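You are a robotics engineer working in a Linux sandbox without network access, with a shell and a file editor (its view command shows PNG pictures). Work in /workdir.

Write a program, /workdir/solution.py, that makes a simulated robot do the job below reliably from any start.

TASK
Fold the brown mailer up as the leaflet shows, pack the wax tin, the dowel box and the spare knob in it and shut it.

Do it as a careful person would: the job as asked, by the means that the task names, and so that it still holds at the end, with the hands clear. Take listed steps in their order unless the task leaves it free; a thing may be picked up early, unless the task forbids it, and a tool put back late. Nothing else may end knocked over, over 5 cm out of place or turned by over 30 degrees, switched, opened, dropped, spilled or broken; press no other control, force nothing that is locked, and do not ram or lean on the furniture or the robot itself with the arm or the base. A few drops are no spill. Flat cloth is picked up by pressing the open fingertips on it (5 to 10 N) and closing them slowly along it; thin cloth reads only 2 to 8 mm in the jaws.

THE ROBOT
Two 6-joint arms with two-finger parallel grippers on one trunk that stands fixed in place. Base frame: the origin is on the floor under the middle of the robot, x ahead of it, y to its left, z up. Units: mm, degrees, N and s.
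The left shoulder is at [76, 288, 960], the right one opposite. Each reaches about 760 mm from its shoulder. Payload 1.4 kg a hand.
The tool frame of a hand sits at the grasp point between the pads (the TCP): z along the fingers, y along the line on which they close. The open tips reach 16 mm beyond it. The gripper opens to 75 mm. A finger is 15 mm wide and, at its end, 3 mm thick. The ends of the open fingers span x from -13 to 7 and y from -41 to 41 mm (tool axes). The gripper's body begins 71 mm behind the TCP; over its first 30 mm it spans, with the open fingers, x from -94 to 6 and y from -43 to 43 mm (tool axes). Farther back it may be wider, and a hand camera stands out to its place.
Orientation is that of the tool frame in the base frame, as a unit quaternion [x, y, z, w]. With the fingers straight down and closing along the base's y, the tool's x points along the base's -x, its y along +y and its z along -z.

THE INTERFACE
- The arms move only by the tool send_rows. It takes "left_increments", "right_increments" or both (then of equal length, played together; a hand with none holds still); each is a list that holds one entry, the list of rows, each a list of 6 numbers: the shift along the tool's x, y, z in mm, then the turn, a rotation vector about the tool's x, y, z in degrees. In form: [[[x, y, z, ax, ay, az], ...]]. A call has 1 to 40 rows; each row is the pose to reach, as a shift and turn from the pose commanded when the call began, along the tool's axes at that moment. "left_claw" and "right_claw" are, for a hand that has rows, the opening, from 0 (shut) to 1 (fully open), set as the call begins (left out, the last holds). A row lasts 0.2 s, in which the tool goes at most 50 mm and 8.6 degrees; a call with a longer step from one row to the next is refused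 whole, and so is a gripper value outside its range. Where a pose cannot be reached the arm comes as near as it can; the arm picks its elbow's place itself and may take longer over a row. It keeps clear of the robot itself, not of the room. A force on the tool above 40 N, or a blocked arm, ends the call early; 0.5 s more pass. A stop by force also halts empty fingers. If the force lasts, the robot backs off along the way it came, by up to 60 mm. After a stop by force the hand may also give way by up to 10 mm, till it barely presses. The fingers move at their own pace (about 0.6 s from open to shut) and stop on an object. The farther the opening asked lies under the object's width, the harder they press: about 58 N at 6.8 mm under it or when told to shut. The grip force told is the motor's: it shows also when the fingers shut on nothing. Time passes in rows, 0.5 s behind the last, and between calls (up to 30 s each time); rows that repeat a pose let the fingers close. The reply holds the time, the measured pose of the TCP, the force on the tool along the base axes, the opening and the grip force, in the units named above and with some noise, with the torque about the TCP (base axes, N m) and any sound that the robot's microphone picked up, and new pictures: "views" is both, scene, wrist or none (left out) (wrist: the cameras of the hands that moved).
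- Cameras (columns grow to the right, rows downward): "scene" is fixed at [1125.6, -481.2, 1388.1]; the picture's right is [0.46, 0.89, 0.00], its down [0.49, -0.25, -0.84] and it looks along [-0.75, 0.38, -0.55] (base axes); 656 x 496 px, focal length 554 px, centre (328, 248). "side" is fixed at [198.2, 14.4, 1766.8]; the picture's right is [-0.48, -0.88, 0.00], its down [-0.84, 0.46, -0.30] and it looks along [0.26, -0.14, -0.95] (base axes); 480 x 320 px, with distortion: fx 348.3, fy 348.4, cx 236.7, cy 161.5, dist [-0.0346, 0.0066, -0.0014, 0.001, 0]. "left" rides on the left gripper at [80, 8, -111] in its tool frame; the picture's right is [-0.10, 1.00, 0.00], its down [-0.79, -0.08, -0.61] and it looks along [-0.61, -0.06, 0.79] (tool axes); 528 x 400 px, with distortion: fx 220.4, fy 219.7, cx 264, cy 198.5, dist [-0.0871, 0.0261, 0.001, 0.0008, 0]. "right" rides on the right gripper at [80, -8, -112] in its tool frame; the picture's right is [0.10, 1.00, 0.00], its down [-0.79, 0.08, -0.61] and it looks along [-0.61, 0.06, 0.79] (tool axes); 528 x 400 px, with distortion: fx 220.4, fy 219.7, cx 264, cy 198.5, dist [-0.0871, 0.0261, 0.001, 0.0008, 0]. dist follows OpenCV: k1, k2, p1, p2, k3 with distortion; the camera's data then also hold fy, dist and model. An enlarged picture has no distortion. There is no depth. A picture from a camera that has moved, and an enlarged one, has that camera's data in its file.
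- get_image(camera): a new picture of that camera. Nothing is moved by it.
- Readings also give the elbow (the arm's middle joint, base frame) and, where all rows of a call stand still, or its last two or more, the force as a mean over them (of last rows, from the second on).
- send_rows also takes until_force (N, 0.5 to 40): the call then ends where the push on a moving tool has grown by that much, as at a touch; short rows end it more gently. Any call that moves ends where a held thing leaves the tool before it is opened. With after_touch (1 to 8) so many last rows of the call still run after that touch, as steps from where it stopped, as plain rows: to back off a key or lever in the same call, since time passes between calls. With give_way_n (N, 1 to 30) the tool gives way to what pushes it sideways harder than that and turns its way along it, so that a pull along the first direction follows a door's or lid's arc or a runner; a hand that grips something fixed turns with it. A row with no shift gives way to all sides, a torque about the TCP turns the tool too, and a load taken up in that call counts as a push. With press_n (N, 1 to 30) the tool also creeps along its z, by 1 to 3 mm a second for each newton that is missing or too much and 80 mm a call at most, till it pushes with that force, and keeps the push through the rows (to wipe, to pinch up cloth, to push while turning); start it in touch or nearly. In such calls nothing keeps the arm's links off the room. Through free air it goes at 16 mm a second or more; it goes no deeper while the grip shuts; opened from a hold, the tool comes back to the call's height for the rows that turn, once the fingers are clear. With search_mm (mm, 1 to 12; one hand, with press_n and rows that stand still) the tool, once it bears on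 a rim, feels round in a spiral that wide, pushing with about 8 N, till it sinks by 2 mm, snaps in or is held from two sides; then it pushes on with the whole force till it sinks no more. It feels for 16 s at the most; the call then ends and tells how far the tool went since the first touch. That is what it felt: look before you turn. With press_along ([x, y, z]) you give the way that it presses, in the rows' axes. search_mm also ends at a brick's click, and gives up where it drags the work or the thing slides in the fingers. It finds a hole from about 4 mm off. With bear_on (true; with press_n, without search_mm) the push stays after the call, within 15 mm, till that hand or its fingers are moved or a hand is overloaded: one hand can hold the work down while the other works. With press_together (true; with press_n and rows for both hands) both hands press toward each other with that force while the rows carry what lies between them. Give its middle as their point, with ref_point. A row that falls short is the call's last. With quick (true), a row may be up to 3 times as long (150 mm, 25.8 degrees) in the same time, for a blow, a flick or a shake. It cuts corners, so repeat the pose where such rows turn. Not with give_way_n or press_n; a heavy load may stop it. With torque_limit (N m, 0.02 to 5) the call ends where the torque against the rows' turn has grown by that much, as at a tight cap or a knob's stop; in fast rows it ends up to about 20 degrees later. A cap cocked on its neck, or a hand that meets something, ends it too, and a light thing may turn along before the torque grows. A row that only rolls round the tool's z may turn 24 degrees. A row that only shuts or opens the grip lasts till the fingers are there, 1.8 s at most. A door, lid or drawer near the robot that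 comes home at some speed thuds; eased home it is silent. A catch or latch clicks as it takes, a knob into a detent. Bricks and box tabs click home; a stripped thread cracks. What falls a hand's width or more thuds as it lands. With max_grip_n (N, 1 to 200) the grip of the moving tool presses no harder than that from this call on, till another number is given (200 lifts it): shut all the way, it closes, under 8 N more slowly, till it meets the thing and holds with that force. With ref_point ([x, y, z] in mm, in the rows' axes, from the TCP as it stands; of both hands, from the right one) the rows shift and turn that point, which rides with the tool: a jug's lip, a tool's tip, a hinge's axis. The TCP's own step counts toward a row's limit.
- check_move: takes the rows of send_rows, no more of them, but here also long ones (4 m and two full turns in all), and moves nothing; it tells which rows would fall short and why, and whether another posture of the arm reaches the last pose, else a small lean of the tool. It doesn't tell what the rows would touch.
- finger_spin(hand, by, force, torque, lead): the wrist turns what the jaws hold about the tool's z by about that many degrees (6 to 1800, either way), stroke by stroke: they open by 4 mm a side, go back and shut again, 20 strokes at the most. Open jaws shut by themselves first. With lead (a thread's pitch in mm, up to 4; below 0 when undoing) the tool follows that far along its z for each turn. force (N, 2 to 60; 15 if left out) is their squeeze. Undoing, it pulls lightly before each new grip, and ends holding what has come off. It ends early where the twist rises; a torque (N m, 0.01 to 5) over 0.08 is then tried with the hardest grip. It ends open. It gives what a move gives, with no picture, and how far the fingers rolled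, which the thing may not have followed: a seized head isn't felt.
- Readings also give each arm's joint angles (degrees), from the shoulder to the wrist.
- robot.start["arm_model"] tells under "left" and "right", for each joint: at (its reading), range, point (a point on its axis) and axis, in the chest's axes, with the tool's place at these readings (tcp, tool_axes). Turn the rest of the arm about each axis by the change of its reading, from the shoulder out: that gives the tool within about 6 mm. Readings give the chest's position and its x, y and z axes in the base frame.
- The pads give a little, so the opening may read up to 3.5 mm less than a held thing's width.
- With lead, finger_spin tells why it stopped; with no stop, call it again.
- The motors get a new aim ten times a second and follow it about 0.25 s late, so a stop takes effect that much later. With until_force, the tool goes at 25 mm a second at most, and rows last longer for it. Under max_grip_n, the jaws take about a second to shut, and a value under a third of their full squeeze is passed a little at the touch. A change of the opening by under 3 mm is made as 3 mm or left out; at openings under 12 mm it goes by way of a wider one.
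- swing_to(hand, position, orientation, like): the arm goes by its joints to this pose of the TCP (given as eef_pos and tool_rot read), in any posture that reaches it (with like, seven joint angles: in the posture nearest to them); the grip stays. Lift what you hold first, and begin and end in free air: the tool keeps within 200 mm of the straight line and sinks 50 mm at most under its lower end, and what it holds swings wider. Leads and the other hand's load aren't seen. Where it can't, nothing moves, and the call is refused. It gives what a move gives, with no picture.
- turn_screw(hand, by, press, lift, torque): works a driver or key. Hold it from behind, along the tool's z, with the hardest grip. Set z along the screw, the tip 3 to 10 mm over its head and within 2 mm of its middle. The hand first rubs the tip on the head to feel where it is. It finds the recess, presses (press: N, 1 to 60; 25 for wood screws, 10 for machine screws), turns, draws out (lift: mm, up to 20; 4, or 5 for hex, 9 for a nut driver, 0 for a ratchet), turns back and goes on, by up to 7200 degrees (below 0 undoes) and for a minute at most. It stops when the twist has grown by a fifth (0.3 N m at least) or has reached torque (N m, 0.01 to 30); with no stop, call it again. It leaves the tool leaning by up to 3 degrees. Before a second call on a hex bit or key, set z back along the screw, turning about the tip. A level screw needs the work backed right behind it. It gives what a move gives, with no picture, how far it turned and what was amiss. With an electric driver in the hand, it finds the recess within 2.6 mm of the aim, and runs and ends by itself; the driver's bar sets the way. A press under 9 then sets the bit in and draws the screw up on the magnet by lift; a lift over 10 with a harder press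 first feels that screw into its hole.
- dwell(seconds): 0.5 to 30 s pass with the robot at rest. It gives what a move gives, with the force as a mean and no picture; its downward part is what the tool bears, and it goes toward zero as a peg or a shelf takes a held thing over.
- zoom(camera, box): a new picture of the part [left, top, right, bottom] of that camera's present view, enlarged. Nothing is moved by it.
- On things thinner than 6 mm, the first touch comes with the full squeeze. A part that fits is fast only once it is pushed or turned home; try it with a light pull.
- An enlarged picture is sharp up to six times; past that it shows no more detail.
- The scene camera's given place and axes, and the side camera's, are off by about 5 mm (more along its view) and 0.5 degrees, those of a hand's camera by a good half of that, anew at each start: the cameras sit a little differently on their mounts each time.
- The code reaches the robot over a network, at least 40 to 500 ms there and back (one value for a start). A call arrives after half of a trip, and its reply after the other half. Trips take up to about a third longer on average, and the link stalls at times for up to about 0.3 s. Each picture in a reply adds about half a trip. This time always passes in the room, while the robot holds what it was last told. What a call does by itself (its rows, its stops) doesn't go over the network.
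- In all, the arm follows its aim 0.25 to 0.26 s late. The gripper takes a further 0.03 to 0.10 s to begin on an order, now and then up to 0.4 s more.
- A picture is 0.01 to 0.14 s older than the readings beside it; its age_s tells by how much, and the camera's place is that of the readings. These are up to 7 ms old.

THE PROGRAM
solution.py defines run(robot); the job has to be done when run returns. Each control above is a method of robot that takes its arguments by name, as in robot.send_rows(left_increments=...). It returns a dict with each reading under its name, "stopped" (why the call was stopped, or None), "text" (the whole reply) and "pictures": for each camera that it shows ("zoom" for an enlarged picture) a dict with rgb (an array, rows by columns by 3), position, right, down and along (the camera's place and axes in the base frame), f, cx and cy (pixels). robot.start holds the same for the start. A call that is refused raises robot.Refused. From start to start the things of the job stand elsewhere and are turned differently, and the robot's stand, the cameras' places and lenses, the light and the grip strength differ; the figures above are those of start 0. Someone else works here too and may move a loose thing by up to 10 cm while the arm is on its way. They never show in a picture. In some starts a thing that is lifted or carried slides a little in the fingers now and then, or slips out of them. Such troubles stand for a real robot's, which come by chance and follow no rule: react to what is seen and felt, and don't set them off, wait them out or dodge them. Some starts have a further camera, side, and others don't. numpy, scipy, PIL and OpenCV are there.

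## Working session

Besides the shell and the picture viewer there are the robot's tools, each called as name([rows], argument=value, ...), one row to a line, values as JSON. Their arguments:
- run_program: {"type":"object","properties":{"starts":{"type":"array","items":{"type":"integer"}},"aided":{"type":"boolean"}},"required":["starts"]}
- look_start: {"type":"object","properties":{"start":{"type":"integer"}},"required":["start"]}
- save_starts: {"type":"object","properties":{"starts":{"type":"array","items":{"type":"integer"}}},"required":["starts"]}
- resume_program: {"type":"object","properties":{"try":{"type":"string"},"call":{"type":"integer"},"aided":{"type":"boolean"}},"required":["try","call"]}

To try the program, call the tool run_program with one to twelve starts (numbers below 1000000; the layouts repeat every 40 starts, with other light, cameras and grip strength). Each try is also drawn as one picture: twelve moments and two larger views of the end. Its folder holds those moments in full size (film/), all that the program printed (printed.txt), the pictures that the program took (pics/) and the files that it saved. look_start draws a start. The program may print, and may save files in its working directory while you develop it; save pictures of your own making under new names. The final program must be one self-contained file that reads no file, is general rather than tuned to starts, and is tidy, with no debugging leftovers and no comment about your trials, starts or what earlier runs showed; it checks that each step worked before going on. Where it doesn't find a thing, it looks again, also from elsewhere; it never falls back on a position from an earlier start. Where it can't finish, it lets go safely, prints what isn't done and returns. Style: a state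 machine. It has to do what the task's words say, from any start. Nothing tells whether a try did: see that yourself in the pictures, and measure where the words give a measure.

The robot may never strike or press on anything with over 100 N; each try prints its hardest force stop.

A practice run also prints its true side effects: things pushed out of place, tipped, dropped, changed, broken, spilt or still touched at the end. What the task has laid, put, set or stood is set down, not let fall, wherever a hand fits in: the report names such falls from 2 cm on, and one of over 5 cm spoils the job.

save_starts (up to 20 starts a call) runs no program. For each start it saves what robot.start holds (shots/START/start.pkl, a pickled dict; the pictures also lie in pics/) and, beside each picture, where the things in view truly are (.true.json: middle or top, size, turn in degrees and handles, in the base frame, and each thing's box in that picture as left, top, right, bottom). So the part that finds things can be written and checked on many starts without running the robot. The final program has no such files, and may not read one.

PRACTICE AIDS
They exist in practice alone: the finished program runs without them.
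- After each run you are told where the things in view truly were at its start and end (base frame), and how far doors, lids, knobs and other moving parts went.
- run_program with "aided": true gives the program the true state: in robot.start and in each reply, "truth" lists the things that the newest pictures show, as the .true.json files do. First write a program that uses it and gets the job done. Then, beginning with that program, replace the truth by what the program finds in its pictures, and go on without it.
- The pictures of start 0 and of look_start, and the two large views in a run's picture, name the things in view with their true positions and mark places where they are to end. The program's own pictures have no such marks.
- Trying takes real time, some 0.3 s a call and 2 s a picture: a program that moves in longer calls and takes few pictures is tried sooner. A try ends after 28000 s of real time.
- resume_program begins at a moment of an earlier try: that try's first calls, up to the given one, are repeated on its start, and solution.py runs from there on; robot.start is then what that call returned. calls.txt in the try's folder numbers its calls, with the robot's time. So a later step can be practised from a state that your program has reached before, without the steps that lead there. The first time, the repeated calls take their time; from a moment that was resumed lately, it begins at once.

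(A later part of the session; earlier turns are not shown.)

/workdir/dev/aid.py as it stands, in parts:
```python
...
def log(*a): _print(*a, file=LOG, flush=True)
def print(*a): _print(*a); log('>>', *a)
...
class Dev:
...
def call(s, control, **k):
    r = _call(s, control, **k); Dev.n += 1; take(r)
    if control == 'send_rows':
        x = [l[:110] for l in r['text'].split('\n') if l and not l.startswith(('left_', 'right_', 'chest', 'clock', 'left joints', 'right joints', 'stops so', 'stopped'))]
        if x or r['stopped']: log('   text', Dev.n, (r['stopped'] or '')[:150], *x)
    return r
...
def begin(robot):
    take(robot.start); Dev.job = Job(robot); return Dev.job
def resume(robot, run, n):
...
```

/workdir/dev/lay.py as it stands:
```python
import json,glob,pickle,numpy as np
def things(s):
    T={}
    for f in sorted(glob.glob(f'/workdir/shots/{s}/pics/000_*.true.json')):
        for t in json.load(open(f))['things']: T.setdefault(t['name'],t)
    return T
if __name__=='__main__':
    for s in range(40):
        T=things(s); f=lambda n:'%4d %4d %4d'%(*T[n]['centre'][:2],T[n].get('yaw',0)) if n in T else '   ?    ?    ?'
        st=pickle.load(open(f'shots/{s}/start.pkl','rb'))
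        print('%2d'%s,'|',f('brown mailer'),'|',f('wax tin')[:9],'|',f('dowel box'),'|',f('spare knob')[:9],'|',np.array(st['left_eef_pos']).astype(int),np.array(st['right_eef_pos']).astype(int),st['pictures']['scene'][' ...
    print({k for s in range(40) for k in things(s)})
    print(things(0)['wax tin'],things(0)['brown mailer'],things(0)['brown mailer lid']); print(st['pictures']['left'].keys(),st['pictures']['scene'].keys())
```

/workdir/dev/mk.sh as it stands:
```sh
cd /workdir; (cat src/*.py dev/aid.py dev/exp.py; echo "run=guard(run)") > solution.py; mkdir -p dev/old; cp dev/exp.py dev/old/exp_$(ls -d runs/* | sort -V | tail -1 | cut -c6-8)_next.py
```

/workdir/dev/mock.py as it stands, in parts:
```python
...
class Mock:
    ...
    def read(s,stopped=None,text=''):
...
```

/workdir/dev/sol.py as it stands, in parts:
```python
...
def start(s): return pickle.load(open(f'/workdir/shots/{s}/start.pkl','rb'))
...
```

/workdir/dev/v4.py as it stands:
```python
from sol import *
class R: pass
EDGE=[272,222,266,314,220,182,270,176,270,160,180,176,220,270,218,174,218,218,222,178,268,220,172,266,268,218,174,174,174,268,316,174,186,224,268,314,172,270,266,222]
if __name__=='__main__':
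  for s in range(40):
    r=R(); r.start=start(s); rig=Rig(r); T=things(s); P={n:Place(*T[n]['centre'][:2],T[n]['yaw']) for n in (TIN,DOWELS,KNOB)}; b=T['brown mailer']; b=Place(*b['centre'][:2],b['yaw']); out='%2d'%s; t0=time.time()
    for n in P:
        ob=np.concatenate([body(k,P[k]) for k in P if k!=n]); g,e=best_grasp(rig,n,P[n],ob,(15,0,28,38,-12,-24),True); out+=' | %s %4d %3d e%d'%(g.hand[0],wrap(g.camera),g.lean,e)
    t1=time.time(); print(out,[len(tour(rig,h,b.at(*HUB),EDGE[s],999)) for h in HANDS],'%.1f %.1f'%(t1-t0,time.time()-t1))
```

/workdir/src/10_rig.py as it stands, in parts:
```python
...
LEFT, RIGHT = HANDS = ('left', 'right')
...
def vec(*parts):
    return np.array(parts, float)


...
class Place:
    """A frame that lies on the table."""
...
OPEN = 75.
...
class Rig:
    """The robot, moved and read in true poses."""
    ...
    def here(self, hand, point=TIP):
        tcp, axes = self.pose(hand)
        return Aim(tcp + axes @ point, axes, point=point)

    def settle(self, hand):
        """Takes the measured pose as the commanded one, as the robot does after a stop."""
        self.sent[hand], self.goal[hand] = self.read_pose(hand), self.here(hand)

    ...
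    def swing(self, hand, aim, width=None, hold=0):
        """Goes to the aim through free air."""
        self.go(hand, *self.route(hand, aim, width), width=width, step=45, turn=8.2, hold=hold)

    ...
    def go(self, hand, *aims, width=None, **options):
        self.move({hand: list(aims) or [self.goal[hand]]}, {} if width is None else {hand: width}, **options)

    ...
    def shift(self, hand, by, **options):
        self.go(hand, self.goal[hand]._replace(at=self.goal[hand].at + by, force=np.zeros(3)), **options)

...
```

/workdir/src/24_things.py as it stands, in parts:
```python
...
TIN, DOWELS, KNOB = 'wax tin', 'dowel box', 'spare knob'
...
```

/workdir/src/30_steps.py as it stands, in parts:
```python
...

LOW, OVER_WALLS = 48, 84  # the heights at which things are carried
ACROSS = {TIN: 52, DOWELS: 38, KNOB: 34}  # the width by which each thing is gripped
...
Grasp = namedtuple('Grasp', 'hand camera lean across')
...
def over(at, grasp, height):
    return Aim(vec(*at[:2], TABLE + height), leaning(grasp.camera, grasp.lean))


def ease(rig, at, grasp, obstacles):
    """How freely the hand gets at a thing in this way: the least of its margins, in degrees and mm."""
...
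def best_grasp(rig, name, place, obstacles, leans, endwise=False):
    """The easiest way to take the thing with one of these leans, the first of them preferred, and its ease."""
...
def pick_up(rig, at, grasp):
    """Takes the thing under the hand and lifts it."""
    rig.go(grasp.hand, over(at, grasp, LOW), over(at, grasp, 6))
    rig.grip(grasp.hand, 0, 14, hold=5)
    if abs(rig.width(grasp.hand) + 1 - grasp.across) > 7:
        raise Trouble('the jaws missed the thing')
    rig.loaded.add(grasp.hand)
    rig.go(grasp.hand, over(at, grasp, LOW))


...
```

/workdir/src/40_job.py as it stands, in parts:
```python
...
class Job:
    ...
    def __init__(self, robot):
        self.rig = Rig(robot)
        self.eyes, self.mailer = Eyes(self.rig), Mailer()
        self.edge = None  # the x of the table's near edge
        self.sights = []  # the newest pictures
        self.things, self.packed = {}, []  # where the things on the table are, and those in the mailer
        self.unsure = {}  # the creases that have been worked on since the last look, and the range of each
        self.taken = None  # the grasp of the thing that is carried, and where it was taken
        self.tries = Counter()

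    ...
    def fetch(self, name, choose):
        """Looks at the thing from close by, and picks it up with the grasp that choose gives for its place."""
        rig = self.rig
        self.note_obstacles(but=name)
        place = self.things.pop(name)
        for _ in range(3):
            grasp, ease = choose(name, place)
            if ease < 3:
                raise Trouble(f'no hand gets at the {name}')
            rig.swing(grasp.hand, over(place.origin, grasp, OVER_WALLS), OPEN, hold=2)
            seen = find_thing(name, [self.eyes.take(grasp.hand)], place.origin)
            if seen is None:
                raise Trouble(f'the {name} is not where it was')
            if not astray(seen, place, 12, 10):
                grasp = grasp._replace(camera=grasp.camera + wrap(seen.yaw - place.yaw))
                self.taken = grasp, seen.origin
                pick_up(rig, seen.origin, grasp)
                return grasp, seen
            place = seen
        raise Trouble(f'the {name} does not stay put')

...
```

run_program(starts=[3], aided=true)

```text
start 3: the program ran to its end; ended at 310 s after 185 calls; force stops 0; side effects: wax tin was let fall 4 cm into its place; picture: runs/057_start3/film.png
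truly, at the start (base frame, mm): brown mailer middle [489.0, -19.0, 741.0], turned -82.0 degrees; wax tin middle [566.0, 342.0, 750.0], turned -134.0 degrees; brown mailer inside top [493.0, -18.0, 742.0], turned -82.0 degrees; dowel box middle [570.0, -324.0, 750.0], turned -114.0 degrees; spare knob middle [504.0, -441.0, 751.0], turned 94.0 degrees; brown mailer left front ear middle [392.0, 86.0, 741.0], turned to -0.0 degrees (shut 90.0, open 0.0); brown mailer left outer wall middle [472.0, 103.0, 741.0], turned to 0.0 degrees (shut 90.0, open 0.0); brown mailer left wall top middle [468.0, 132.0, 741.0], turned to 0.0 degrees (shut 90.0, open 0.0); brown mailer front wall middle [408.0, -31.0, 741.0], turned to 0.0 degrees (shut 90.0, open 0.0); brown mailer right front ear middle [426.0, -147.0, 741.0], turned to -0.0 degrees (shut 90.0, open 0.0); brown mailer left inner wall middle [463.0, 161.0, 741.0], turned to 0.0 degrees (shut 90.0, open 0.0); brown mailer right wall top middle [511.0, -169.0, 741.0], turned to 0.0 degrees (shut 90.0, open 0.0); brown mailer right inner wall middle [515.0, -198.0, 741.0], turned to 0.0 degrees (shut 90.0, open 0.0); brown mailer right outer wall middle [507.0, -140.0, 741.0], turned to 0.0 degrees (shut 90.0, open 0.0); brown mailer left back ear middle [553.0, 110.0, 741.0], turned to 0.0 degrees (shut 90.0, open 0.0); brown mailer back wall middle [572.0, -7.0, 741.0], turned to -0.0 degrees (shut 90.0, open 0.0)
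truly, at the end (base frame, mm): brown mailer middle [489.0, -19.0, 741.0], turned -82.0 degrees; wax tin middle [448.0, 427.0, 750.0], turned 153.0 degrees; brown mailer inside top [493.0, -18.0, 742.0], turned -82.0 degrees; dowel box middle [646.0, -314.0, 759.0], turned -159.0 degrees; spare knob middle [504.0, -441.0, 751.0], turned 94.0 degrees; brown mailer right front ear middle [426.0, -147.0, 741.0], turned to -0.0 degrees (shut 90.0, open 0.0); brown mailer left front ear middle [392.0, 86.0, 741.0], turned to -0.0 degrees (shut 90.0, open 0.0); brown mailer left inner wall middle [463.0, 161.0, 741.0], turned to 0.0 degrees (shut 90.0, open 0.0); brown mailer front wall middle [408.0, -31.0, 741.0], turned to 0.0 degrees (shut 90.0, open 0.0); brown mailer left wall top middle [468.0, 132.0, 741.0], turned to 0.0 degrees (shut 90.0, open 0.0); brown mailer left outer wall middle [472.0, 103.0, 741.0], turned to 0.0 degrees (shut 90.0, open 0.0); brown mailer right outer wall middle [507.0, -140.0, 741.0], turned to 0.0 degrees (shut 90.0, open 0.0); brown mailer right wall top middle [511.0, -169.0, 741.0], turned to 0.0 degrees (shut 90.0, open 0.0); brown mailer right inner wall middle [515.0, -198.0, 741.0], turned to 0.0 degrees (shut 90.0, open 0.0); brown mailer left back ear middle [553.0, 110.0, 741.0], turned to 0.0 degrees (shut 90.0, open 0.0); brown mailer right back ear middle [587.0, -124.0, 741.0], turned to 0.0 degrees (shut 90.0, open 0.0)
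truly, parts that move: brown mailer left front ear turns from 90 (shut) to 0 (open) degrees: -0 at the start, -0 to -0 on the way, -0 at the end; brown mailer left outer wall turns from 90 (shut) to 0 (open) degrees: 0 at the start, 0 to 0 on the way, 0 at the end; brown mailer left wall top turns from 90 (shut) to 0 (open) degrees: 0 at the start, 0 to 0 on the way, 0 at the end; brown mailer front wall turns from 90 (shut) to 0 (open) degrees: 0 at the start, 0 to 0 on the way, 0 at the end; brown mailer right front ear turns from 90 (shut) to 0 (open) degrees: -0 at the start, -0 to -0 on the way, -0 at the end; brown mailer left inner wall turns from 90 (shut) to 0 (open) degrees: 0 at the start, 0 to 0 on the way, 0 at the end; brown mailer right wall top turns from 90 (shut) to 0 (open) degrees: 0 at the start, 0 to 0 on the way, 0 at the end; brown mailer right inner wall turns from 90 (shut) to 0 (open) degrees: 0 at the start, 0 to 0 on the way, 0 at the end
In "clear": a move was stopped (stopped in row 5 (left hand): the held thing left the tool; the commanded pose is now the measured one).
In "clear": the jaws missed the thing.
In "clear": the dowel box is not where it was.
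In "clear": the dowel box is not where it was.
In "clear": the dowel box is not where it was.
Not done: could not set the dowel box aside; the mailer is not packed and shut.
```

```bash
cd /workdir && cat dev/l.sh; sh dev/l.sh 1
```

```text
# usage: l.sh N [all]  - the log of the N newest runs
for d in $(ls -d /workdir/runs/* | sort -V | tail -${1:-1}); do echo "## $(basename $d)"; if [ -z "$2" ]; then grep -v '^  \.' $d/log.txt; else cat $d/log.txt; fi | cut -c1-210; done
## 057_start3
STATE calibrate 0..80 t139 real127
cal edge 312.0 Counter({'right': 20, 'left': 20, 'scene': 2, 'side': 2}) miss [1.7 2.7 2.9]
  thing spare knob 4 494,-441,0 [-9.5  0.2] 
  thing wax tin 4 560,344,0 [-6.5  1.5] 
  thing dowel box 4 563,-325,246 [-7.2 -0.8] yaw0
  thing wax tin 1 559,344,0 [-7.2  1.5] 
   text 92 stopped in row 5 (left hand): the held thing left the tool; the commanded pose is now the measured one
STATE clear 80..92 t165 real149
>> In "clear": a move was stopped (stopped in row 5 (left hand): the held thing left the tool; the commanded pose is now the measured one).
LOOK 1 n103 t178 q0.88 481,-17,-81.9 offset[-8.1  1.6  0.1] d[0. 0. 0.] (0s)
  thing wax tin 4 443,429,0 [3.1 0.4] 
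  thing dowel box 1 563,-326,246 [ 0.8 -3.1] yaw0
STATE clear 103..113 t200 real179
>> In "clear": the jaws missed the thing.
LOOK 2 n123 t212 q0.89 481,-19,-82.0 d[ 0.  -1.1 -0.1] (0s)
  thing dowel box 4 639,-314,24 [ 1.1 -1.6] yaw-178
  thing dowel box 1 None [646.0, -314.0, 759.0]
STATE clear 123..131 t227 real203
>> In "clear": the dowel box is not where it was.
LOOK 3 n141 t239 q0.89 481,-18,-81.9 d[ 0.2 -0.4 -0.1] (0s)
  thing dowel box 4 638,-316,26 [-0.4 -3.1] yaw-174
  thing dowel box 1 None [646.0, -314.0, 759.0]
STATE clear 141..149 t254 real228
>> In "clear": the dowel box is not where it was.
LOOK 4 n159 t266 q0.90 481,-18,-81.9 d[ 0.3 -0.9 -0.1] (0s)
  thing dowel box 4 637,-316,26 [-0.7 -3.1] yaw-174
  thing dowel box 1 None [646.0, -314.0, 759.0]
STATE clear 159..167 t282 real253
>> In "clear": the dowel box is not where it was.
LOOK 5 n177 t293 q0.89 481,-18,-81.9 d[ 0.2 -0.5 -0. ] (0s)
  thing dowel box 4 637,-315,26 [-0.7 -2.3] yaw-174
STATE clear 177..183 t301 real274
>> Not done: could not set the dowel box aside; the mailer is not packed and shut.
END n185 t310 real278
```

```bash
cd /workdir && sed -n 1,30p runs/057_start3/log.txt | cut -c1-200 | grep -v thing; sed -n 84,116p runs/057_start3/calls.txt | cut -c1-220; ls runs/057_start3/pics | tail -50 | tr '\n' ' '; ls runs/057_start3/film
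```

```text
STATE calibrate 0..80 t139 real127
cal edge 312.0 Counter({'right': 20, 'left': 20, 'scene': 2, 'side': 2}) miss [1.7 2.7 2.9]
  . 89 pick_up.go l w75 e[-1  0  1] F[0 0 1] 
  . 90 pick_up.grip l w51 e[-1 -1  0] F[0 1 0] 
  . 91 pick_up.go l w51 e[-1  0 -3] F[0 0 0] 
STATE clear 80..92 t165 real149
  . 94 release.grip l w18 e[0 1 0] F[-2 -1  0] 
  . 95 release.shift l w18 e[-1  1 -1] F[-2  0 -1] 
LOOK 1 n103 t178 q0.88 481,-17,-81.9 offset[-8.1  1.6  0.1] d[0. 0. 0.] (0s)
  . 112 pick_up.go r w75 e[ 6 -3  4] F[ 1 -1  0] 
  . 113 pick_up.grip r w0 e[ 0  0 -1] F[0 0 0] 
STATE clear 103..113 t200 real179
  . 114 release.grip r w18 e[0 0 0] F[-1 -1  0] 
  . 115 release.shift r w18 e[ 1  0 -1] F[ 1  0 -1] 
LOOK 2 n123 t212 q0.89 481,-19,-82.0 d[ 0.  -1.1 -0.1] (0s)
STATE clear 123..131 t227 real203
>> In "clear": the dowel box is not where it was.
  . 132 release.grip r w75 e[0 0 0] F[-2  0 -1] 
  . 133 release.shift r w75 e[-1  1 -3] F[-2  0 -2] 
84 148.5 s get_image
85 149.1 s get_image
86 149.7 s get_image
87 155.3 s send_rows
88 155.7 s get_image
89 157.8 s send_rows
90 161.5 s send_rows
91 162.8 s send_rows
92 165.2 s send_rows
93 167.6 s send_rows
94 169.1 s send_rows
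95 170.8 s send_rows
96 174.8 s send_rows
97 176.6 s send_rows
98 177.7 s send_rows
99 178.9 s send_rows
100 179.3 s zoom
101 179.9 s zoom
102 180.5 s zoom
103 181.1 s zoom
104 184.9 s send_rows
105 186.2 s send_rows
106 186.6 s get_image
107 187.2 s get_image
108 187.8 s get_image
109 188.4 s get_image
110 191.8 s send_rows
111 192.2 s get_image
112 194.2 s send_rows
113 200.9 s send_rows
114 202.5 s send_rows
115 204.0 s send_rows
116 208.1 s send_rows
166_zoom.json 166_zoom.png 167_zoom.json 167_zoom.png 168_zoom.json 168_zoom.png 171_left.json 171_left.png 172_right.json 172_right.png 173_scene.json 173_scene.png 174_side.json 174_side.png 176_right.json 176_right.png 184_zoom.json 184_zoom.png 185_zoom.json 185_zoom.png 186_zoom.json 186_zoom.png 187_zoom.json 187_zoom.png 190_left.json 190_left.png 191_right.json 191_right.png 192_scene.json 192_scene.png 193_side.json 193_side.png 195_right.json 195_right.png 203_zoom.json 203_zoom.png 204_zoom.json 204_zoom.png 205_zoom.json 205_zoom.png 206_zoom.json 206_zoom.png 209_left.json 209_left.png 210_right.json 210_right.png 211_scene.json 211_scene.png 212_side.json 212_side.png 00_0s.png
01_20s.png
02_48s.png
03_68s.png
04_89s.png
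05_116s.png
06_139s.png
07_168s.png
08_188s.png
09_221s.png
10_276s.png
11_310s.png
```

View /workdir/runs/057_start3/film.png

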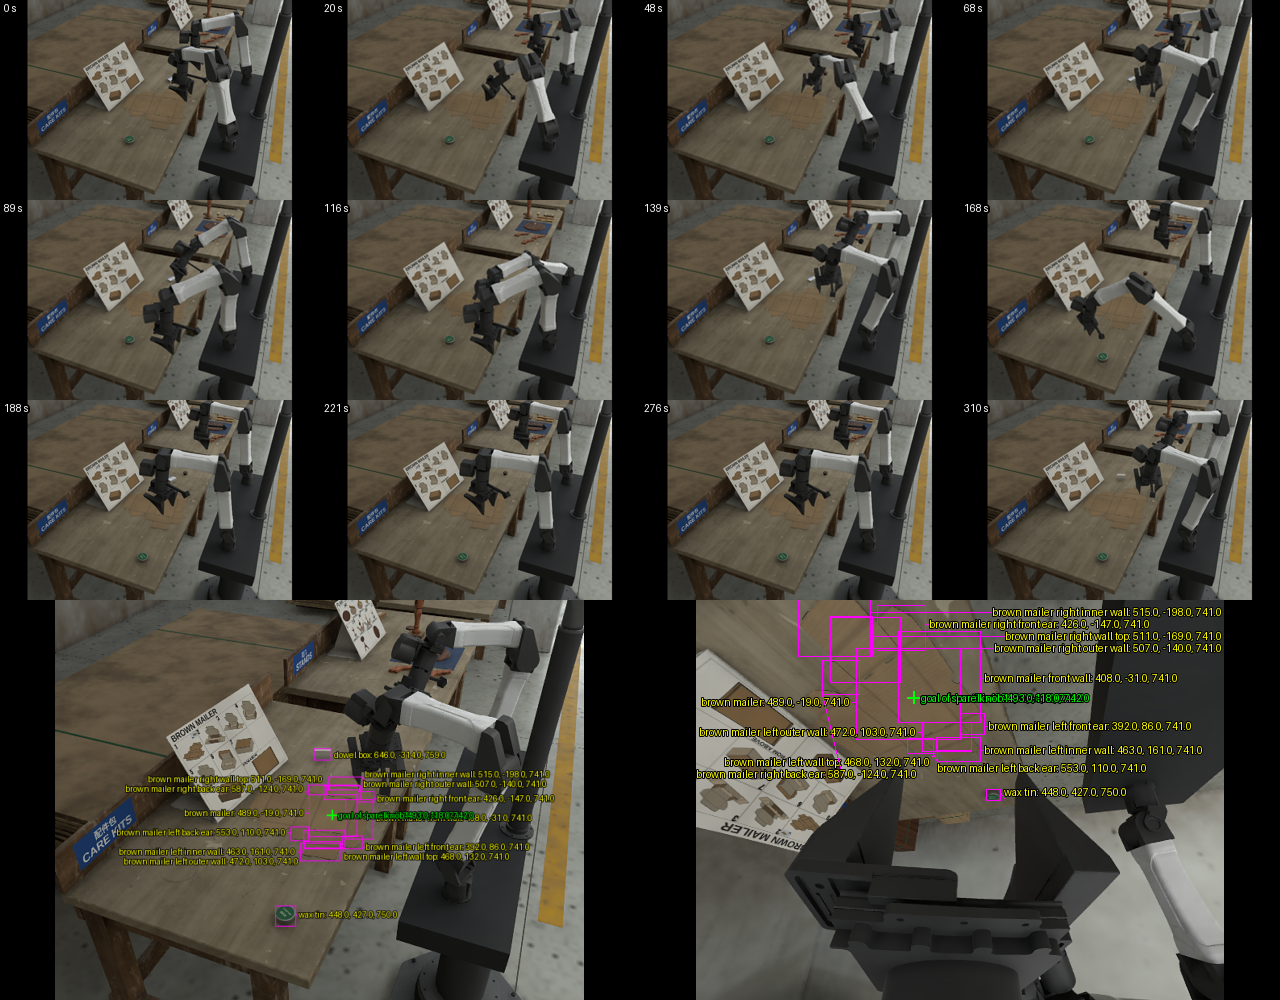

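```bash
cd /workdir && ls runs/057_start3/pics | head -300 | grep png | sed -n 40,75p | tr '\n' ' '; cat dev/mont.py; cat dev/sol.py
```

```text
093_right.png 097_left.png 098_right.png 099_scene.png 100_side.png 103_left.png 104_right.png 105_scene.png 106_side.png 108_left.png 123_zoom.png 124_zoom.png 125_zoom.png 126_zoom.png 130_left.png 131_right.png 132_scene.png 133_side.png 135_right.png 146_zoom.png 147_zoom.png 148_zoom.png 149_zoom.png 152_left.png 153_right.png 154_scene.png 155_side.png 157_right.png 165_zoom.png 166_zoom.png 167_zoom.png 168_zoom.png 171_left.png 172_right.png 173_scene.png 174_side.png import sys,cv2,numpy as np
def mont(files,out,cols=2,scale=1.0):
    ims=[cv2.imread(f) if isinstance(f,str) else f for f in files]
    ims=[cv2.resize(i,None,fx=scale,fy=scale,interpolation=cv2.INTER_AREA if scale<1 else cv2.INTER_CUBIC) for i in ims]
    h=max(i.shape[0] for i in ims); w=max(i.shape[1] for i in ims)
    rows=(len(ims)+cols-1)//cols
    o=np.zeros((rows*h,cols*w,3),np.uint8)
    for k,i in enumerate(ims):
        o[k//cols*h:k//cols*h+i.shape[0],k%cols*w:k%cols*w+i.shape[1]]=i
        if isinstance(files[k],str): cv2.putText(o,files[k].split('/')[-1][:-4],(k%cols*w+3,k//cols*h+12),0,0.4,(0,255,255),1)
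    cv2.imwrite(out,o)
if __name__=='__main__':
    mont(sys.argv[4:],sys.argv[1],int(sys.argv[2]),float(sys.argv[3]))
# loads src/*.py into this module, plus drawing helpers
import glob,sys,os,pickle,json,time
os.environ['OMP_NUM_THREADS']=os.environ['OPENBLAS_NUM_THREADS']='1'
sys.path.insert(0,'/workdir/dev')
for _f in sorted(glob.glob('/workdir/src/*.py')): exec(compile(open(_f).read(),_f,'exec'))
from mont import mont
from lay import things
np.set_printoptions(precision=1,suppress=True,linewidth=220)
def picture_of(s):
    l=s.light+4.5; r,y=s.red+.09,s.yellow+.2; g=l-(r-y)/3
    return np.clip(np.exp(np.dstack([g-y,g,g+r]))*1.3,0,255).astype(np.uint8)
def draw(m,s,crop=True,size=400,reach=2.5):
    im=picture_of(s); e=m.edges(s,m.frames()); P=s.project(m.points()); H,W=im.shape[:2]
    lo,hi=(np.clip(P.min(0)-15,0,(W-50,H-50)).astype(int),np.clip(P.max(0)+15,50,(W,H)).astype(int)) if crop else (np.zeros(2,int),np.array([W,H]))
    k=min(size/(hi[0]-lo[0]),size*.8/(hi[1]-lo[1])); im=cv2.resize(im[lo[1]:hi[1],lo[0]:hi[0]],None,fx=k,fy=k,interpolation=cv2.INTER_CUBIC)
    if len(e.owners):
        o,c,h=trace(s,e,reach)
        for p,ci,hi_,b in zip((e.pixels+.5-lo)*k-.5,c,h,e.bare): cv2.circle(im,tuple((p*8).round().astype(int)),8,(255,80,0) if hi_ else ((0,255,0) if b else (255,255,0)) if ci>.4 else (0,0,255) if b else (255,0,255),-1,cv2.LINE_AA,3)
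    return im
def start(s): return pickle.load(open(f'/workdir/shots/{s}/start.pkl','rb'))
NAMES={FRONT:'front wall',BACK:'back wall',LID:'lid',TUCK:'tuck flap'}
for _n,_s in (('right',1),('left',-1)):
    for _k,_v in ((FRONT_EAR,'front ear'),(BACK_EAR,'back ear'),(WING,'lid wing'),(OUTER,'outer wall'),(TOP,'wall top'),(INNER,'inner wall')): NAMES[_k,_s]=_n+' '+_v
SH={k:''.join(w[0] for w in v.split()) if ' ' in v else v for k,v in NAMES.items()}
def true_mailer(T):
    m=Mailer(); t=T['brown mailer']; m.box=Place(*t['centre'][:2],t['yaw'])
    for k,n in NAMES.items():
        if n in T: m[k]=T[n]['now']
    return m
def diff(m,t,tol=3):
    d=m.state[:3]-t.state[:3]; d[2]=wrap(d[2])
    return '%s '%d+' '.join('%s%.0f%+.0f'%(SH[k],t[k],m[k]-t[k]) for k in NAMES if abs(m[k]-t[k])>tol)
```

```bash
cd /workdir && P=runs/057_start3/pics; python dev/mont.py /tmp/a.png 2 1 $P/108_left.png $P/135_right.png $P/131_right.png $P/157_right.png; cat > /tmp/t.py <<'E'
from sol import *
import pickle
class R: start=start(3)
rig=Rig(R)
g=best_grasp(rig,DOWELS,Place(563,-325,246),[],(22,10,0,30,38,-12,-24),endwise=True); print(g)
for cam in (246,336,66,156):
  print(cam,[(l,round(ease(rig,vec(563,-325,740),Grasp(RIGHT,cam,l,38),[]))) for l in (22,10,0,30,38,-12)])
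E
cd dev && python /tmp/t.py 2>&1 || PYTHONPATH=/workdir/dev python /tmp/t.py
```

```text
Traceback (most recent call last):
  File "/tmp/t.py", line 1, in <module>
    from sol import *
ModuleNotFoundError: No module named 'sol'Traceback (most recent call last):
  File "/tmp/t.py", line 1, in <module>
    from sol import *
  File "/workdir/dev/sol.py", line 5, in <module>
    for _f in sorted(glob.glob('/workdir/src/*.py')): exec(compile(open(_f).read(),_f,'exec'))
                                                      ~~~~^^^^^^^^^^^^^^^^^^^^^^^^^^^^^^^^^^^^
  File "/workdir/src/10_rig.py", line 10, in <module>
    import cv2
ModuleNotFoundError: No module named 'cv2'
```

View /tmp/a.png

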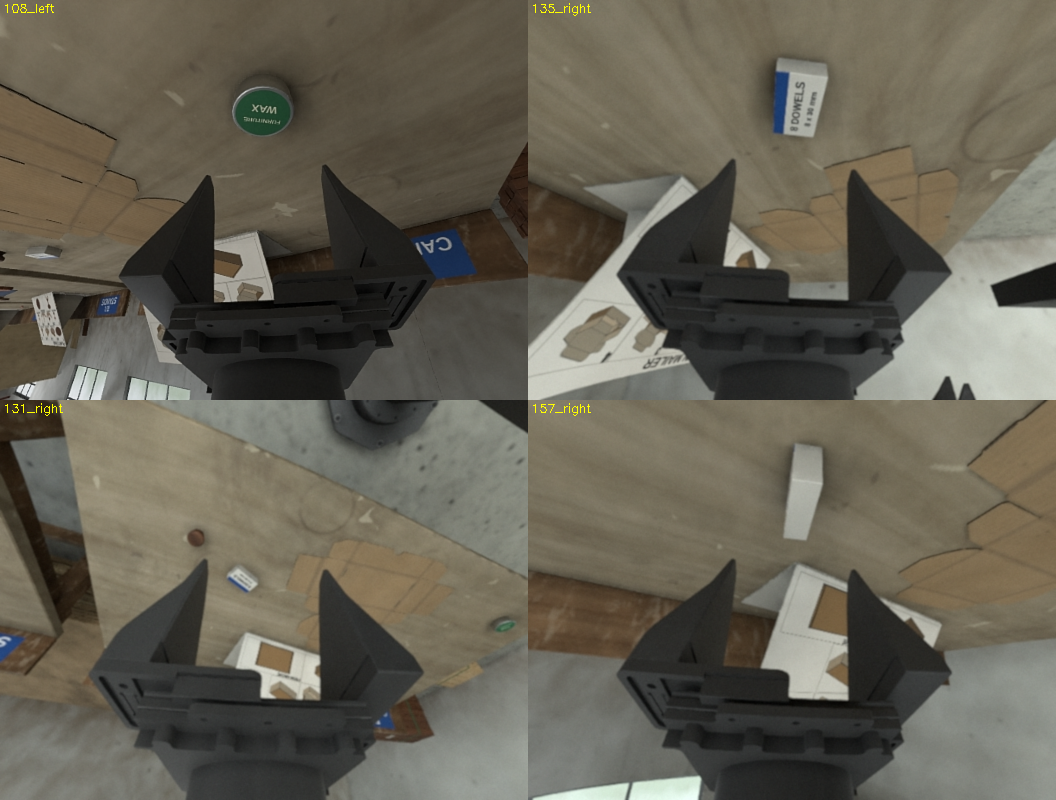

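```bash
cd /workdir && cat > dev/exp.py <<'E'
def run(robot):
    job = resume(robot, '057_start3', 103); rig = job.rig
    rig.reading = robot.start
    for h in HANDS: rig.settle(h)
    for k in range(8):
        rig.shift(RIGHT, -10 * Z)
        r = rig.call('get_image', camera='right')
        t = Dev.truth[DOWELS]
        log(k, rig.reading['clock'], rig.here(RIGHT).at, t['centre'], t['yaw'], t.get('tilt'), t['n'] == Dev.n)
E
sh dev/mk.sh
```

```text
(no output)
```

resume_program(try="057_start3", call=111, aided=true)

```text
start 3: the program ran to its end; ended at 207 s after 16 calls; force stops 0; side effects: care dowels is still touched; wax tin was let fall 4 cm into its place; picture: runs/058_start3/film.png
truly, at the start (base frame, mm): brown mailer middle [489.0, -19.0, 741.0], turned -82.0 degrees; wax tin middle [566.0, 342.0, 750.0], turned -134.0 degrees; brown mailer inside top [493.0, -18.0, 742.0], turned -82.0 degrees; dowel box middle [570.0, -324.0, 750.0], turned -114.0 degrees; spare knob middle [504.0, -441.0, 751.0], turned 94.0 degrees; brown mailer left front ear middle [392.0, 86.0, 741.0], turned to -0.0 degrees (shut 90.0, open 0.0); brown mailer left outer wall middle [472.0, 103.0, 741.0], turned to 0.0 degrees (shut 90.0, open 0.0); brown mailer left wall top middle [468.0, 132.0, 741.0], turned to 0.0 degrees (shut 90.0, open 0.0); brown mailer front wall middle [408.0, -31.0, 741.0], turned to 0.0 degrees (shut 90.0, open 0.0); brown mailer right front ear middle [426.0, -147.0, 741.0], turned to -0.0 degrees (shut 90.0, open 0.0); brown mailer left inner wall middle [463.0, 161.0, 741.0], turned to 0.0 degrees (shut 90.0, open 0.0); brown mailer right wall top middle [511.0, -169.0, 741.0], turned to 0.0 degrees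 (shut 90.0, open 0.0); brown mailer right inner wall middle [515.0, -198.0, 741.0], turned to 0.0 degrees (shut 90.0, open 0.0); brown mailer right outer wall middle [507.0, -140.0, 741.0], turned to 0.0 degrees (shut 90.0, open 0.0); brown mailer left back ear middle [553.0, 110.0, 741.0], turned to 0.0 degrees (shut 90.0, open 0.0); brown mailer back wall middle [572.0, -7.0, 741.0], turned to -0.0 degrees (shut 90.0, open 0.0)
truly, at the end (base frame, mm): brown mailer middle [489.0, -19.0, 741.0], turned -82.0 degrees; wax tin middle [448.0, 427.0, 750.0], turned 153.0 degrees; brown mailer inside top [493.0, -18.0, 742.0], turned -82.0 degrees; dowel box middle [644.0, -301.0, 750.0], turned -117.0 degrees; spare knob middle [504.0, -441.0, 751.0], turned 94.0 degrees; brown mailer right inner wall middle [515.0, -198.0, 741.0], turned to 0.0 degrees (shut 90.0, open 0.0); brown mailer right wall top middle [511.0, -169.0, 741.0], turned to 0.0 degrees (shut 90.0, open 0.0); brown mailer right outer wall middle [507.0, -140.0, 741.0], turned to 0.0 degrees (shut 90.0, open 0.0); brown mailer right back ear middle [587.0, -124.0, 741.0], turned to 0.0 degrees (shut 90.0, open 0.0); brown mailer right lid wing middle [670.0, -101.0, 741.0], turned to 0.0 degrees (shut 90.0, open 0.0); brown mailer right front ear middle [426.0, -147.0, 741.0], turned to -0.0 degrees (shut 90.0, open 0.0); brown mailer back wall middle [572.0, -7.0, 741.0], turned to -0.0 degrees (shut 90.0, open 0.0); brown mailer lid middle [653.0, 5.0, 741.0], turned to -0.0 degrees (shut 90.0, open 0.0); brown mailer front wall middle [408.0, -31.0, 741.0], turned to 0.0 degrees (shut 90.0, open 0.0); brown mailer tuck flap middle [731.0, 16.0, 741.0], turned to -0.0 degrees (shut 90.0, open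 0.0); brown mailer left inner wall middle [463.0, 161.0, 741.0], turned to 0.0 degrees (shut 90.0, open 0.0)
truly, parts that move: brown mailer left front ear turns from 90 (shut) to 0 (open) degrees: -0 at the start, -0 to -0 on the way, -0 at the end; brown mailer left outer wall turns from 90 (shut) to 0 (open) degrees: 0 at the start, 0 to 0 on the way, 0 at the end; brown mailer left wall top turns from 90 (shut) to 0 (open) degrees: 0 at the start, 0 to 0 on the way, 0 at the end; brown mailer front wall turns from 90 (shut) to 0 (open) degrees: 0 at the start, 0 to 0 on the way, 0 at the end; brown mailer right front ear turns from 90 (shut) to 0 (open) degrees: -0 at the start, -0 to -0 on the way, -0 at the end; brown mailer left inner wall turns from 90 (shut) to 0 (open) degrees: 0 at the start, 0 to 0 on the way, 0 at the end; brown mailer right wall top turns from 90 (shut) to 0 (open) degrees: 0 at the start, 0 to 0 on the way, 0 at the end; brown mailer right inner wall turns from 90 (shut) to 0 (open) degrees: 0 at the start, 0 to 0 on the way, 0 at the end
```

```bash
cd /workdir && sh dev/l.sh 1 all
```

```text
## 058_start3
  . 104 run.shift r w75 e[ 234 -116 -135] F[-1 -1  1] 
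0 193.5 [ 564.1 -321.7  815.8] [570.0, -324.0, 750.0] -114.0 0 True
  . 106 run.shift r w75 e[ 236 -112 -134] F[-1  0  0] 
1 195.3 [ 565.8 -318.4  806.7] [570.0, -324.0, 750.0] -114.0 0 True
  . 108 run.shift r w75 e[ 238 -109 -134] F[ 1 -1  1] 
2 197.1 [ 567.6 -315.1  797.1] [570.0, -324.0, 750.0] -114.0 0 True
  . 110 run.shift r w75 e[ 240 -106 -133] F[-1  0  0] 
3 198.8 [ 569.9 -311.8  788.5] [642.0, -301.0, 750.0] -116.0 0 True
  . 112 run.shift r w75 e[ 242 -102 -133] F[-2  0  0] 
4 200.5 [ 571.8 -308.   778.1] [642.0, -301.0, 750.0] -116.0 0 True
  . 114 run.shift r w75 e[ 244  -98 -132] F[2 0 0] 
5 202.6 [ 574.1 -304.6  769. ] [642.0, -301.0, 750.0] -116.0 0 True
  . 116 run.shift r w75 e[ 245  -96 -131] F[-2  0  2] 
6 204.4 [ 575.1 -302.3  760.2] [642.0, -301.0, 750.0] -116.0 0 True
  . 118 run.shift r w75 e[ 246  -95 -123] F[-6  0 14] 
7 206.1 [ 576.4 -301.1  757.5] [644.0, -301.0, 750.0] -117.0 0 True
END n119 t206 real130
```

```bash
cd /workdir && python - <<'E'
import re
def sub(f,a,b):
    s=open(f).read(); assert s.count(a)==1,(f,a,s.count(a)); open(f,'w').write(s.replace(a,b))
sub('src/30_steps.py',"LOW, OVER_WALLS = 48, 84  # the heights at which things are carried","LOW, OVER_WALLS = 34, 78  # the heights at which things are carried")
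sub('src/30_steps.py',"    rig.go(grasp.hand, over(at, grasp, LOW), over(at, grasp, 6))\n","    rig.go(grasp.hand, over(at, grasp, LOW - 6), over(at, grasp, 6), step=15)\n")
sub('src/40_job.py',"rig.swing(grasp.hand, over(place.origin, grasp, OVER_WALLS), OPEN, hold=2)","rig.swing(grasp.hand, over(place.origin, grasp, OVER_WALLS), OPEN)\n            rig.go(grasp.hand, over(place.origin, grasp, LOW - 4), hold=2)")
sub('src/40_job.py',"        self.sights = []  # the newest pictures\n","        self.fixes = []  # what the pictures of the flat blank tell of the cameras\n        self.sights, self.table_sights = [], []  # the newest pictures of the mailer, and of the table\n")
E
cat > dev/sub.py <<'E'
def sub(f,a,b):
    f='/workdir/'+f if '/' in f else [x for x in __import__('glob').glob('/workdir/src/*.py') if f in x][0]
    s=open(f).read(); assert s.count(a)==1,(f,a,s.count(a)); open(f,'w').write(s.replace(a,b))
E
cat > dev/exp.py <<'E'
def run(robot):
    begin(robot).run()
E
sh dev/mk.sh; grep -n EDGE dev/v4.py | head -3
```

```text
3:EDGE=[272,222,266,314,220,182,270,176,270,160,180,176,220,270,218,174,218,218,222,178,268,220,172,266,268,218,174,174,174,268,316,174,186,224,268,314,172,270,266,222]
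9:    t1=time.time(); print(out,[len(tour(rig,h,b.at(*HUB),EDGE[s],999)) for h in HANDS],'%.1f %.1f'%(t1-t0,time.time()-t1))
```

run_program(starts=[3,12], aided=true)

```text
start 3: the program ran to its end; ended at 477 s after 286 calls; force stops 1, the hardest at 50 N; side effects: none; picture: runs/059_start3/film.png
truly, at the start (base frame, mm): brown mailer middle [489.0, -19.0, 741.0], turned -82.0 degrees; wax tin middle [566.0, 342.0, 750.0], turned -134.0 degrees; brown mailer inside top [493.0, -18.0, 742.0], turned -82.0 degrees; dowel box middle [570.0, -324.0, 750.0], turned -114.0 degrees; spare knob middle [504.0, -441.0, 751.0], turned 94.0 degrees; brown mailer left front ear middle [392.0, 86.0, 741.0], turned to -0.0 degrees (shut 90.0, open 0.0); brown mailer left outer wall middle [472.0, 103.0, 741.0], turned to 0.0 degrees (shut 90.0, open 0.0); brown mailer left wall top middle [468.0, 132.0, 741.0], turned to 0.0 degrees (shut 90.0, open 0.0); brown mailer front wall middle [408.0, -31.0, 741.0], turned to 0.0 degrees (shut 90.0, open 0.0); brown mailer right front ear middle [426.0, -147.0, 741.0], turned to -0.0 degrees (shut 90.0, open 0.0); brown mailer left inner wall middle [463.0, 161.0, 741.0], turned to 0.0 degrees (shut 90.0, open 0.0); brown mailer right wall top middle [511.0, -169.0, 741.0], turned to 0.0 degrees (shut 90.0, open 0.0); brown mailer right inner wall middle [515.0, -198.0, 741.0], turned to 0.0 degrees (shut 90.0, open 0.0); brown mailer right outer wall middle [507.0, -140.0, 741.0], turned to 0.0 degrees (shut 90.0, open 0.0); brown mailer left back ear middle [553.0, 110.0, 741.0], turned to 0.0 degrees (shut 90.0, open 0.0); brown mailer back wall middle [572.0, -7.0, 741.0], turned to -0.0 degrees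 (shut 90.0, open 0.0)
truly, at the end (base frame, mm): brown mailer middle [475.0, 118.0, 741.0], turned 118.0 degrees; wax tin middle [428.0, 441.0, 750.0], turned -133.0 degrees; brown mailer inside top [471.0, 116.0, 742.0], turned 118.0 degrees; dowel box middle [390.0, -488.0, 750.0], turned -136.0 degrees; brown mailer right back ear middle [348.0, 184.0, 741.0], turned to 0.0 degrees (shut 90.0, open 0.0); brown mailer right lid wing middle [277.0, 135.0, 741.0], turned to 0.1 degrees (shut 90.0, open 0.0); brown mailer right wall top middle [404.0, 253.0, 741.0], turned to -0.3 degrees (shut 90.0, open 0.0); brown mailer right outer wall middle [417.0, 227.0, 741.0], turned to 0.0 degrees (shut 90.0, open 0.0); brown mailer right inner wall middle [390.0, 278.0, 741.0], turned to 0.4 degrees (shut 90.0, open 0.0); brown mailer left lid wing middle [378.0, -55.0, 741.0], turned to 0.3 degrees (shut 90.0, open 0.0); brown mailer back wall middle [401.0, 79.0, 741.0], turned to -0.0 degrees (shut 90.0, open 0.0); brown mailer lid middle [329.0, 41.0, 741.0], turned to 0.0 degrees (shut 90.0, open 0.0); brown mailer tuck flap middle [260.0, 4.0, 741.0], turned to 0.0 degrees (shut 90.0, open 0.0); brown mailer right front ear middle [492.0, 260.0, 741.0], turned to 0.0 degrees (shut 90.0, open 0.0); brown mailer left back ear middle [458.0, -24.0, 741.0], turned to 0.1 degrees (shut 90.0, open 0.0); brown mailer front wall middle [548.0, 157.0, 741.0], turned to 0.0 degrees (shut 90.0, open 0.0)
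truly, parts that move: brown mailer left front ear turns from 90 (shut) to 0 (open) degrees: -0 at the start, -0 to 0.1 on the way, 0.1 at the end; brown mailer left outer wall turns from 90 (shut) to 0 (open) degrees: 0 at the start, 0 to 0 on the way, 0 at the end; brown mailer left wall top turns from 90 (shut) to 0 (open) degrees: 0 at the start, 0 to 0 on the way, -0 at the end; brown mailer front wall turns from 90 (shut) to 0 (open) degrees: 0 at the start, 0 to 0 on the way, 0 at the end; brown mailer right front ear turns from 90 (shut) to 0 (open) degrees: -0 at the start, -0 to 0.1 on the way, 0 at the end; brown mailer left inner wall turns from 90 (shut) to 0 (open) degrees: 0 at the start, 0 to 0 on the way, -0 at the end; brown mailer right wall top turns from 90 (shut) to 0 (open) degrees: 0 at the start, -0.3 to 0.1 on the way, -0.3 at the end; brown mailer right inner wall turns from 90 (shut) to 0 (open) degrees: 0 at the start, 0 to 0.4 on the way, 0.4 at the end
In "align": a hand cannot reach [491. -64. 849.].
In "align": a hand cannot reach [493. -61. 849.].
In "align": a hand cannot reach [493. -62. 849.].
In "align": a hand cannot reach [492. -63. 849.].
In "align": a hand cannot reach [491. -64. 849.].
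In "align": a hand cannot reach [490. -65. 849.].
In "align": a hand cannot reach [548. 170. 789.].
In "align": a move was stopped (stopped in row 5 (left hand): the force on the tool passed its limit at 50 N (the readings are from after the stop); the commanded pose is now the measured one).
In "align": a hand cannot reach [458. -14. 850.].
In "align": a hand cannot reach [458. -14. 850.].
In "align": a hand cannot reach [458. -14. 850.].
Not done: could not turn the blank; the mailer is not packed and shut.

start 12: the program ran to its end; ended at 216 s after 178 calls; force stops 0; side effects: none; picture: runs/059_start12/film.png
truly, at the start (base frame, mm): brown mailer middle [348.0, 43.0, 741.0], turned -105.0 degrees; wax tin middle [556.0, 275.0, 750.0], turned -131.0 degrees; brown mailer inside top [352.0, 42.0, 742.0], turned -105.0 degrees; dowel box middle [403.0, -241.0, 750.0], turned -69.0 degrees; spare knob middle [514.0, -343.0, 751.0], turned 143.0 degrees; brown mailer left front ear middle [299.0, 178.0, 741.0], turned to -0.0 degrees (shut 90.0, open 0.0); brown mailer left outer wall middle [379.0, 162.0, 741.0], turned to 0.0 degrees (shut 90.0, open 0.0); brown mailer front wall middle [268.0, 64.0, 741.0], turned to 0.0 degrees (shut 90.0, open 0.0); brown mailer left wall top middle [387.0, 191.0, 741.0], turned to 0.0 degrees (shut 90.0, open 0.0); brown mailer left inner wall middle [394.0, 219.0, 741.0], turned to 0.0 degrees (shut 90.0, open 0.0); brown mailer left back ear middle [457.0, 137.0, 741.0], turned to 0.0 degrees (shut 90.0, open 0.0); brown mailer back wall middle [428.0, 22.0, 741.0], turned to -0.0 degrees (shut 90.0, open 0.0); brown mailer right inner wall middle [302.0, -132.0, 741.0], turned to 0.0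 degrees (shut 90.0, open 0.0); brown mailer right wall top middle [309.0, -104.0, 741.0], turned to 0.0 degrees (shut 90.0, open 0.0); brown mailer right outer wall middle [317.0, -75.0, 741.0], turned to 0.0 degrees (shut 90.0, open 0.0); brown mailer right front ear middle [239.0, -50.0, 741.0], turned to -0.0 degrees (shut 90.0, open 0.0)
truly, at the end (base frame, mm): brown mailer middle [348.0, 43.0, 741.0], turned -105.0 degrees; wax tin middle [556.0, 275.0, 750.0], turned -131.0 degrees; brown mailer inside top [352.0, 42.0, 742.0], turned -105.0 degrees; dowel box middle [403.0, -241.0, 750.0], turned -69.0 degrees; spare knob middle [514.0, -343.0, 751.0], turned 143.0 degrees; brown mailer left front ear middle [299.0, 178.0, 741.0], turned to -0.0 degrees (shut 90.0, open 0.0); brown mailer right inner wall middle [302.0, -132.0, 741.0], turned to 0.0 degrees (shut 90.0, open 0.0); brown mailer right wall top middle [309.0, -104.0, 741.0], turned to 0.0 degrees (shut 90.0, open 0.0); brown mailer right outer wall middle [317.0, -75.0, 741.0], turned to 0.0 degrees (shut 90.0, open 0.0); brown mailer left outer wall middle [379.0, 162.0, 741.0], turned to 0.0 degrees (shut 90.0, open 0.0); brown mailer left wall top middle [387.0, 191.0, 741.0], turned to 0.0 degrees (shut 90.0, open 0.0); brown mailer left inner wall middle [394.0, 219.0, 741.0], turned to 0.0 degrees (shut 90.0, open 0.0); brown mailer right front ear middle [239.0, -50.0, 741.0], turned to -0.0 degrees (shut 90.0, open 0.0); brown mailer right back ear middle [397.0, -91.0, 741.0], turned to 0.0 degrees (shut 90.0, open 0.0); brown mailer front wall middle [268.0, 64.0, 741.0], turned to 0.0 degrees (shut 90.0, open 0.0); brown mailer left back ear middle [457.0, 137.0, 741.0], turned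 to 0.0 degrees (shut 90.0, open 0.0)
truly, parts that move: brown mailer left front ear turns from 90 (shut) to 0 (open) degrees: -0 at the start, -0 to -0 on the way, -0 at the end; brown mailer left outer wall turns from 90 (shut) to 0 (open) degrees: 0 at the start, 0 to 0 on the way, 0 at the end; brown mailer front wall turns from 90 (shut) to 0 (open) degrees: 0 at the start, 0 to 0 on the way, 0 at the end; brown mailer left wall top turns from 90 (shut) to 0 (open) degrees: 0 at the start, 0 to 0 on the way, 0 at the end; brown mailer left inner wall turns from 90 (shut) to 0 (open) degrees: 0 at the start, 0 to 0 on the way, 0 at the end; brown mailer left back ear turns from 90 (shut) to 0 (open) degrees: 0 at the start, 0 to 0 on the way, 0 at the end; brown mailer back wall turns from 90 (shut) to 0 (open) degrees: -0 at the start, -0 to -0 on the way, -0 at the end; brown mailer right inner wall turns from 90 (shut) to 0 (open) degrees: 0 at the start, 0 to 0 on the way, 0 at the end
In "clear": a hand cannot reach [ 323. -310. 1046.].
In "clear": a hand cannot reach [ 323. -310. 1046.].
In "clear": a hand cannot reach [ 324. -310. 1046.].
In "clear": a hand cannot reach [ 323. -310. 1046.].
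In "clear": a hand cannot reach [ 323. -310. 1046.].
In "clear": a hand cannot reach [ 324. -310. 1046.].
In "clear": a hand cannot reach [ 323. -310. 1046.].
In "clear": a hand cannot reach [ 323. -310. 1046.].
In "clear": a hand cannot reach [ 324. -311. 1046.].
In "clear": a hand cannot reach [ 323. -310. 1046.].
In "clear": a hand cannot reach [ 323. -310. 1046.].
In "clear": a hand cannot reach [ 323. -310. 1046.].
In "clear": a hand cannot reach [ 323. -310. 1046.].
Not done: could not keep the arms from being stopped; the mailer is not packed and shut.
```

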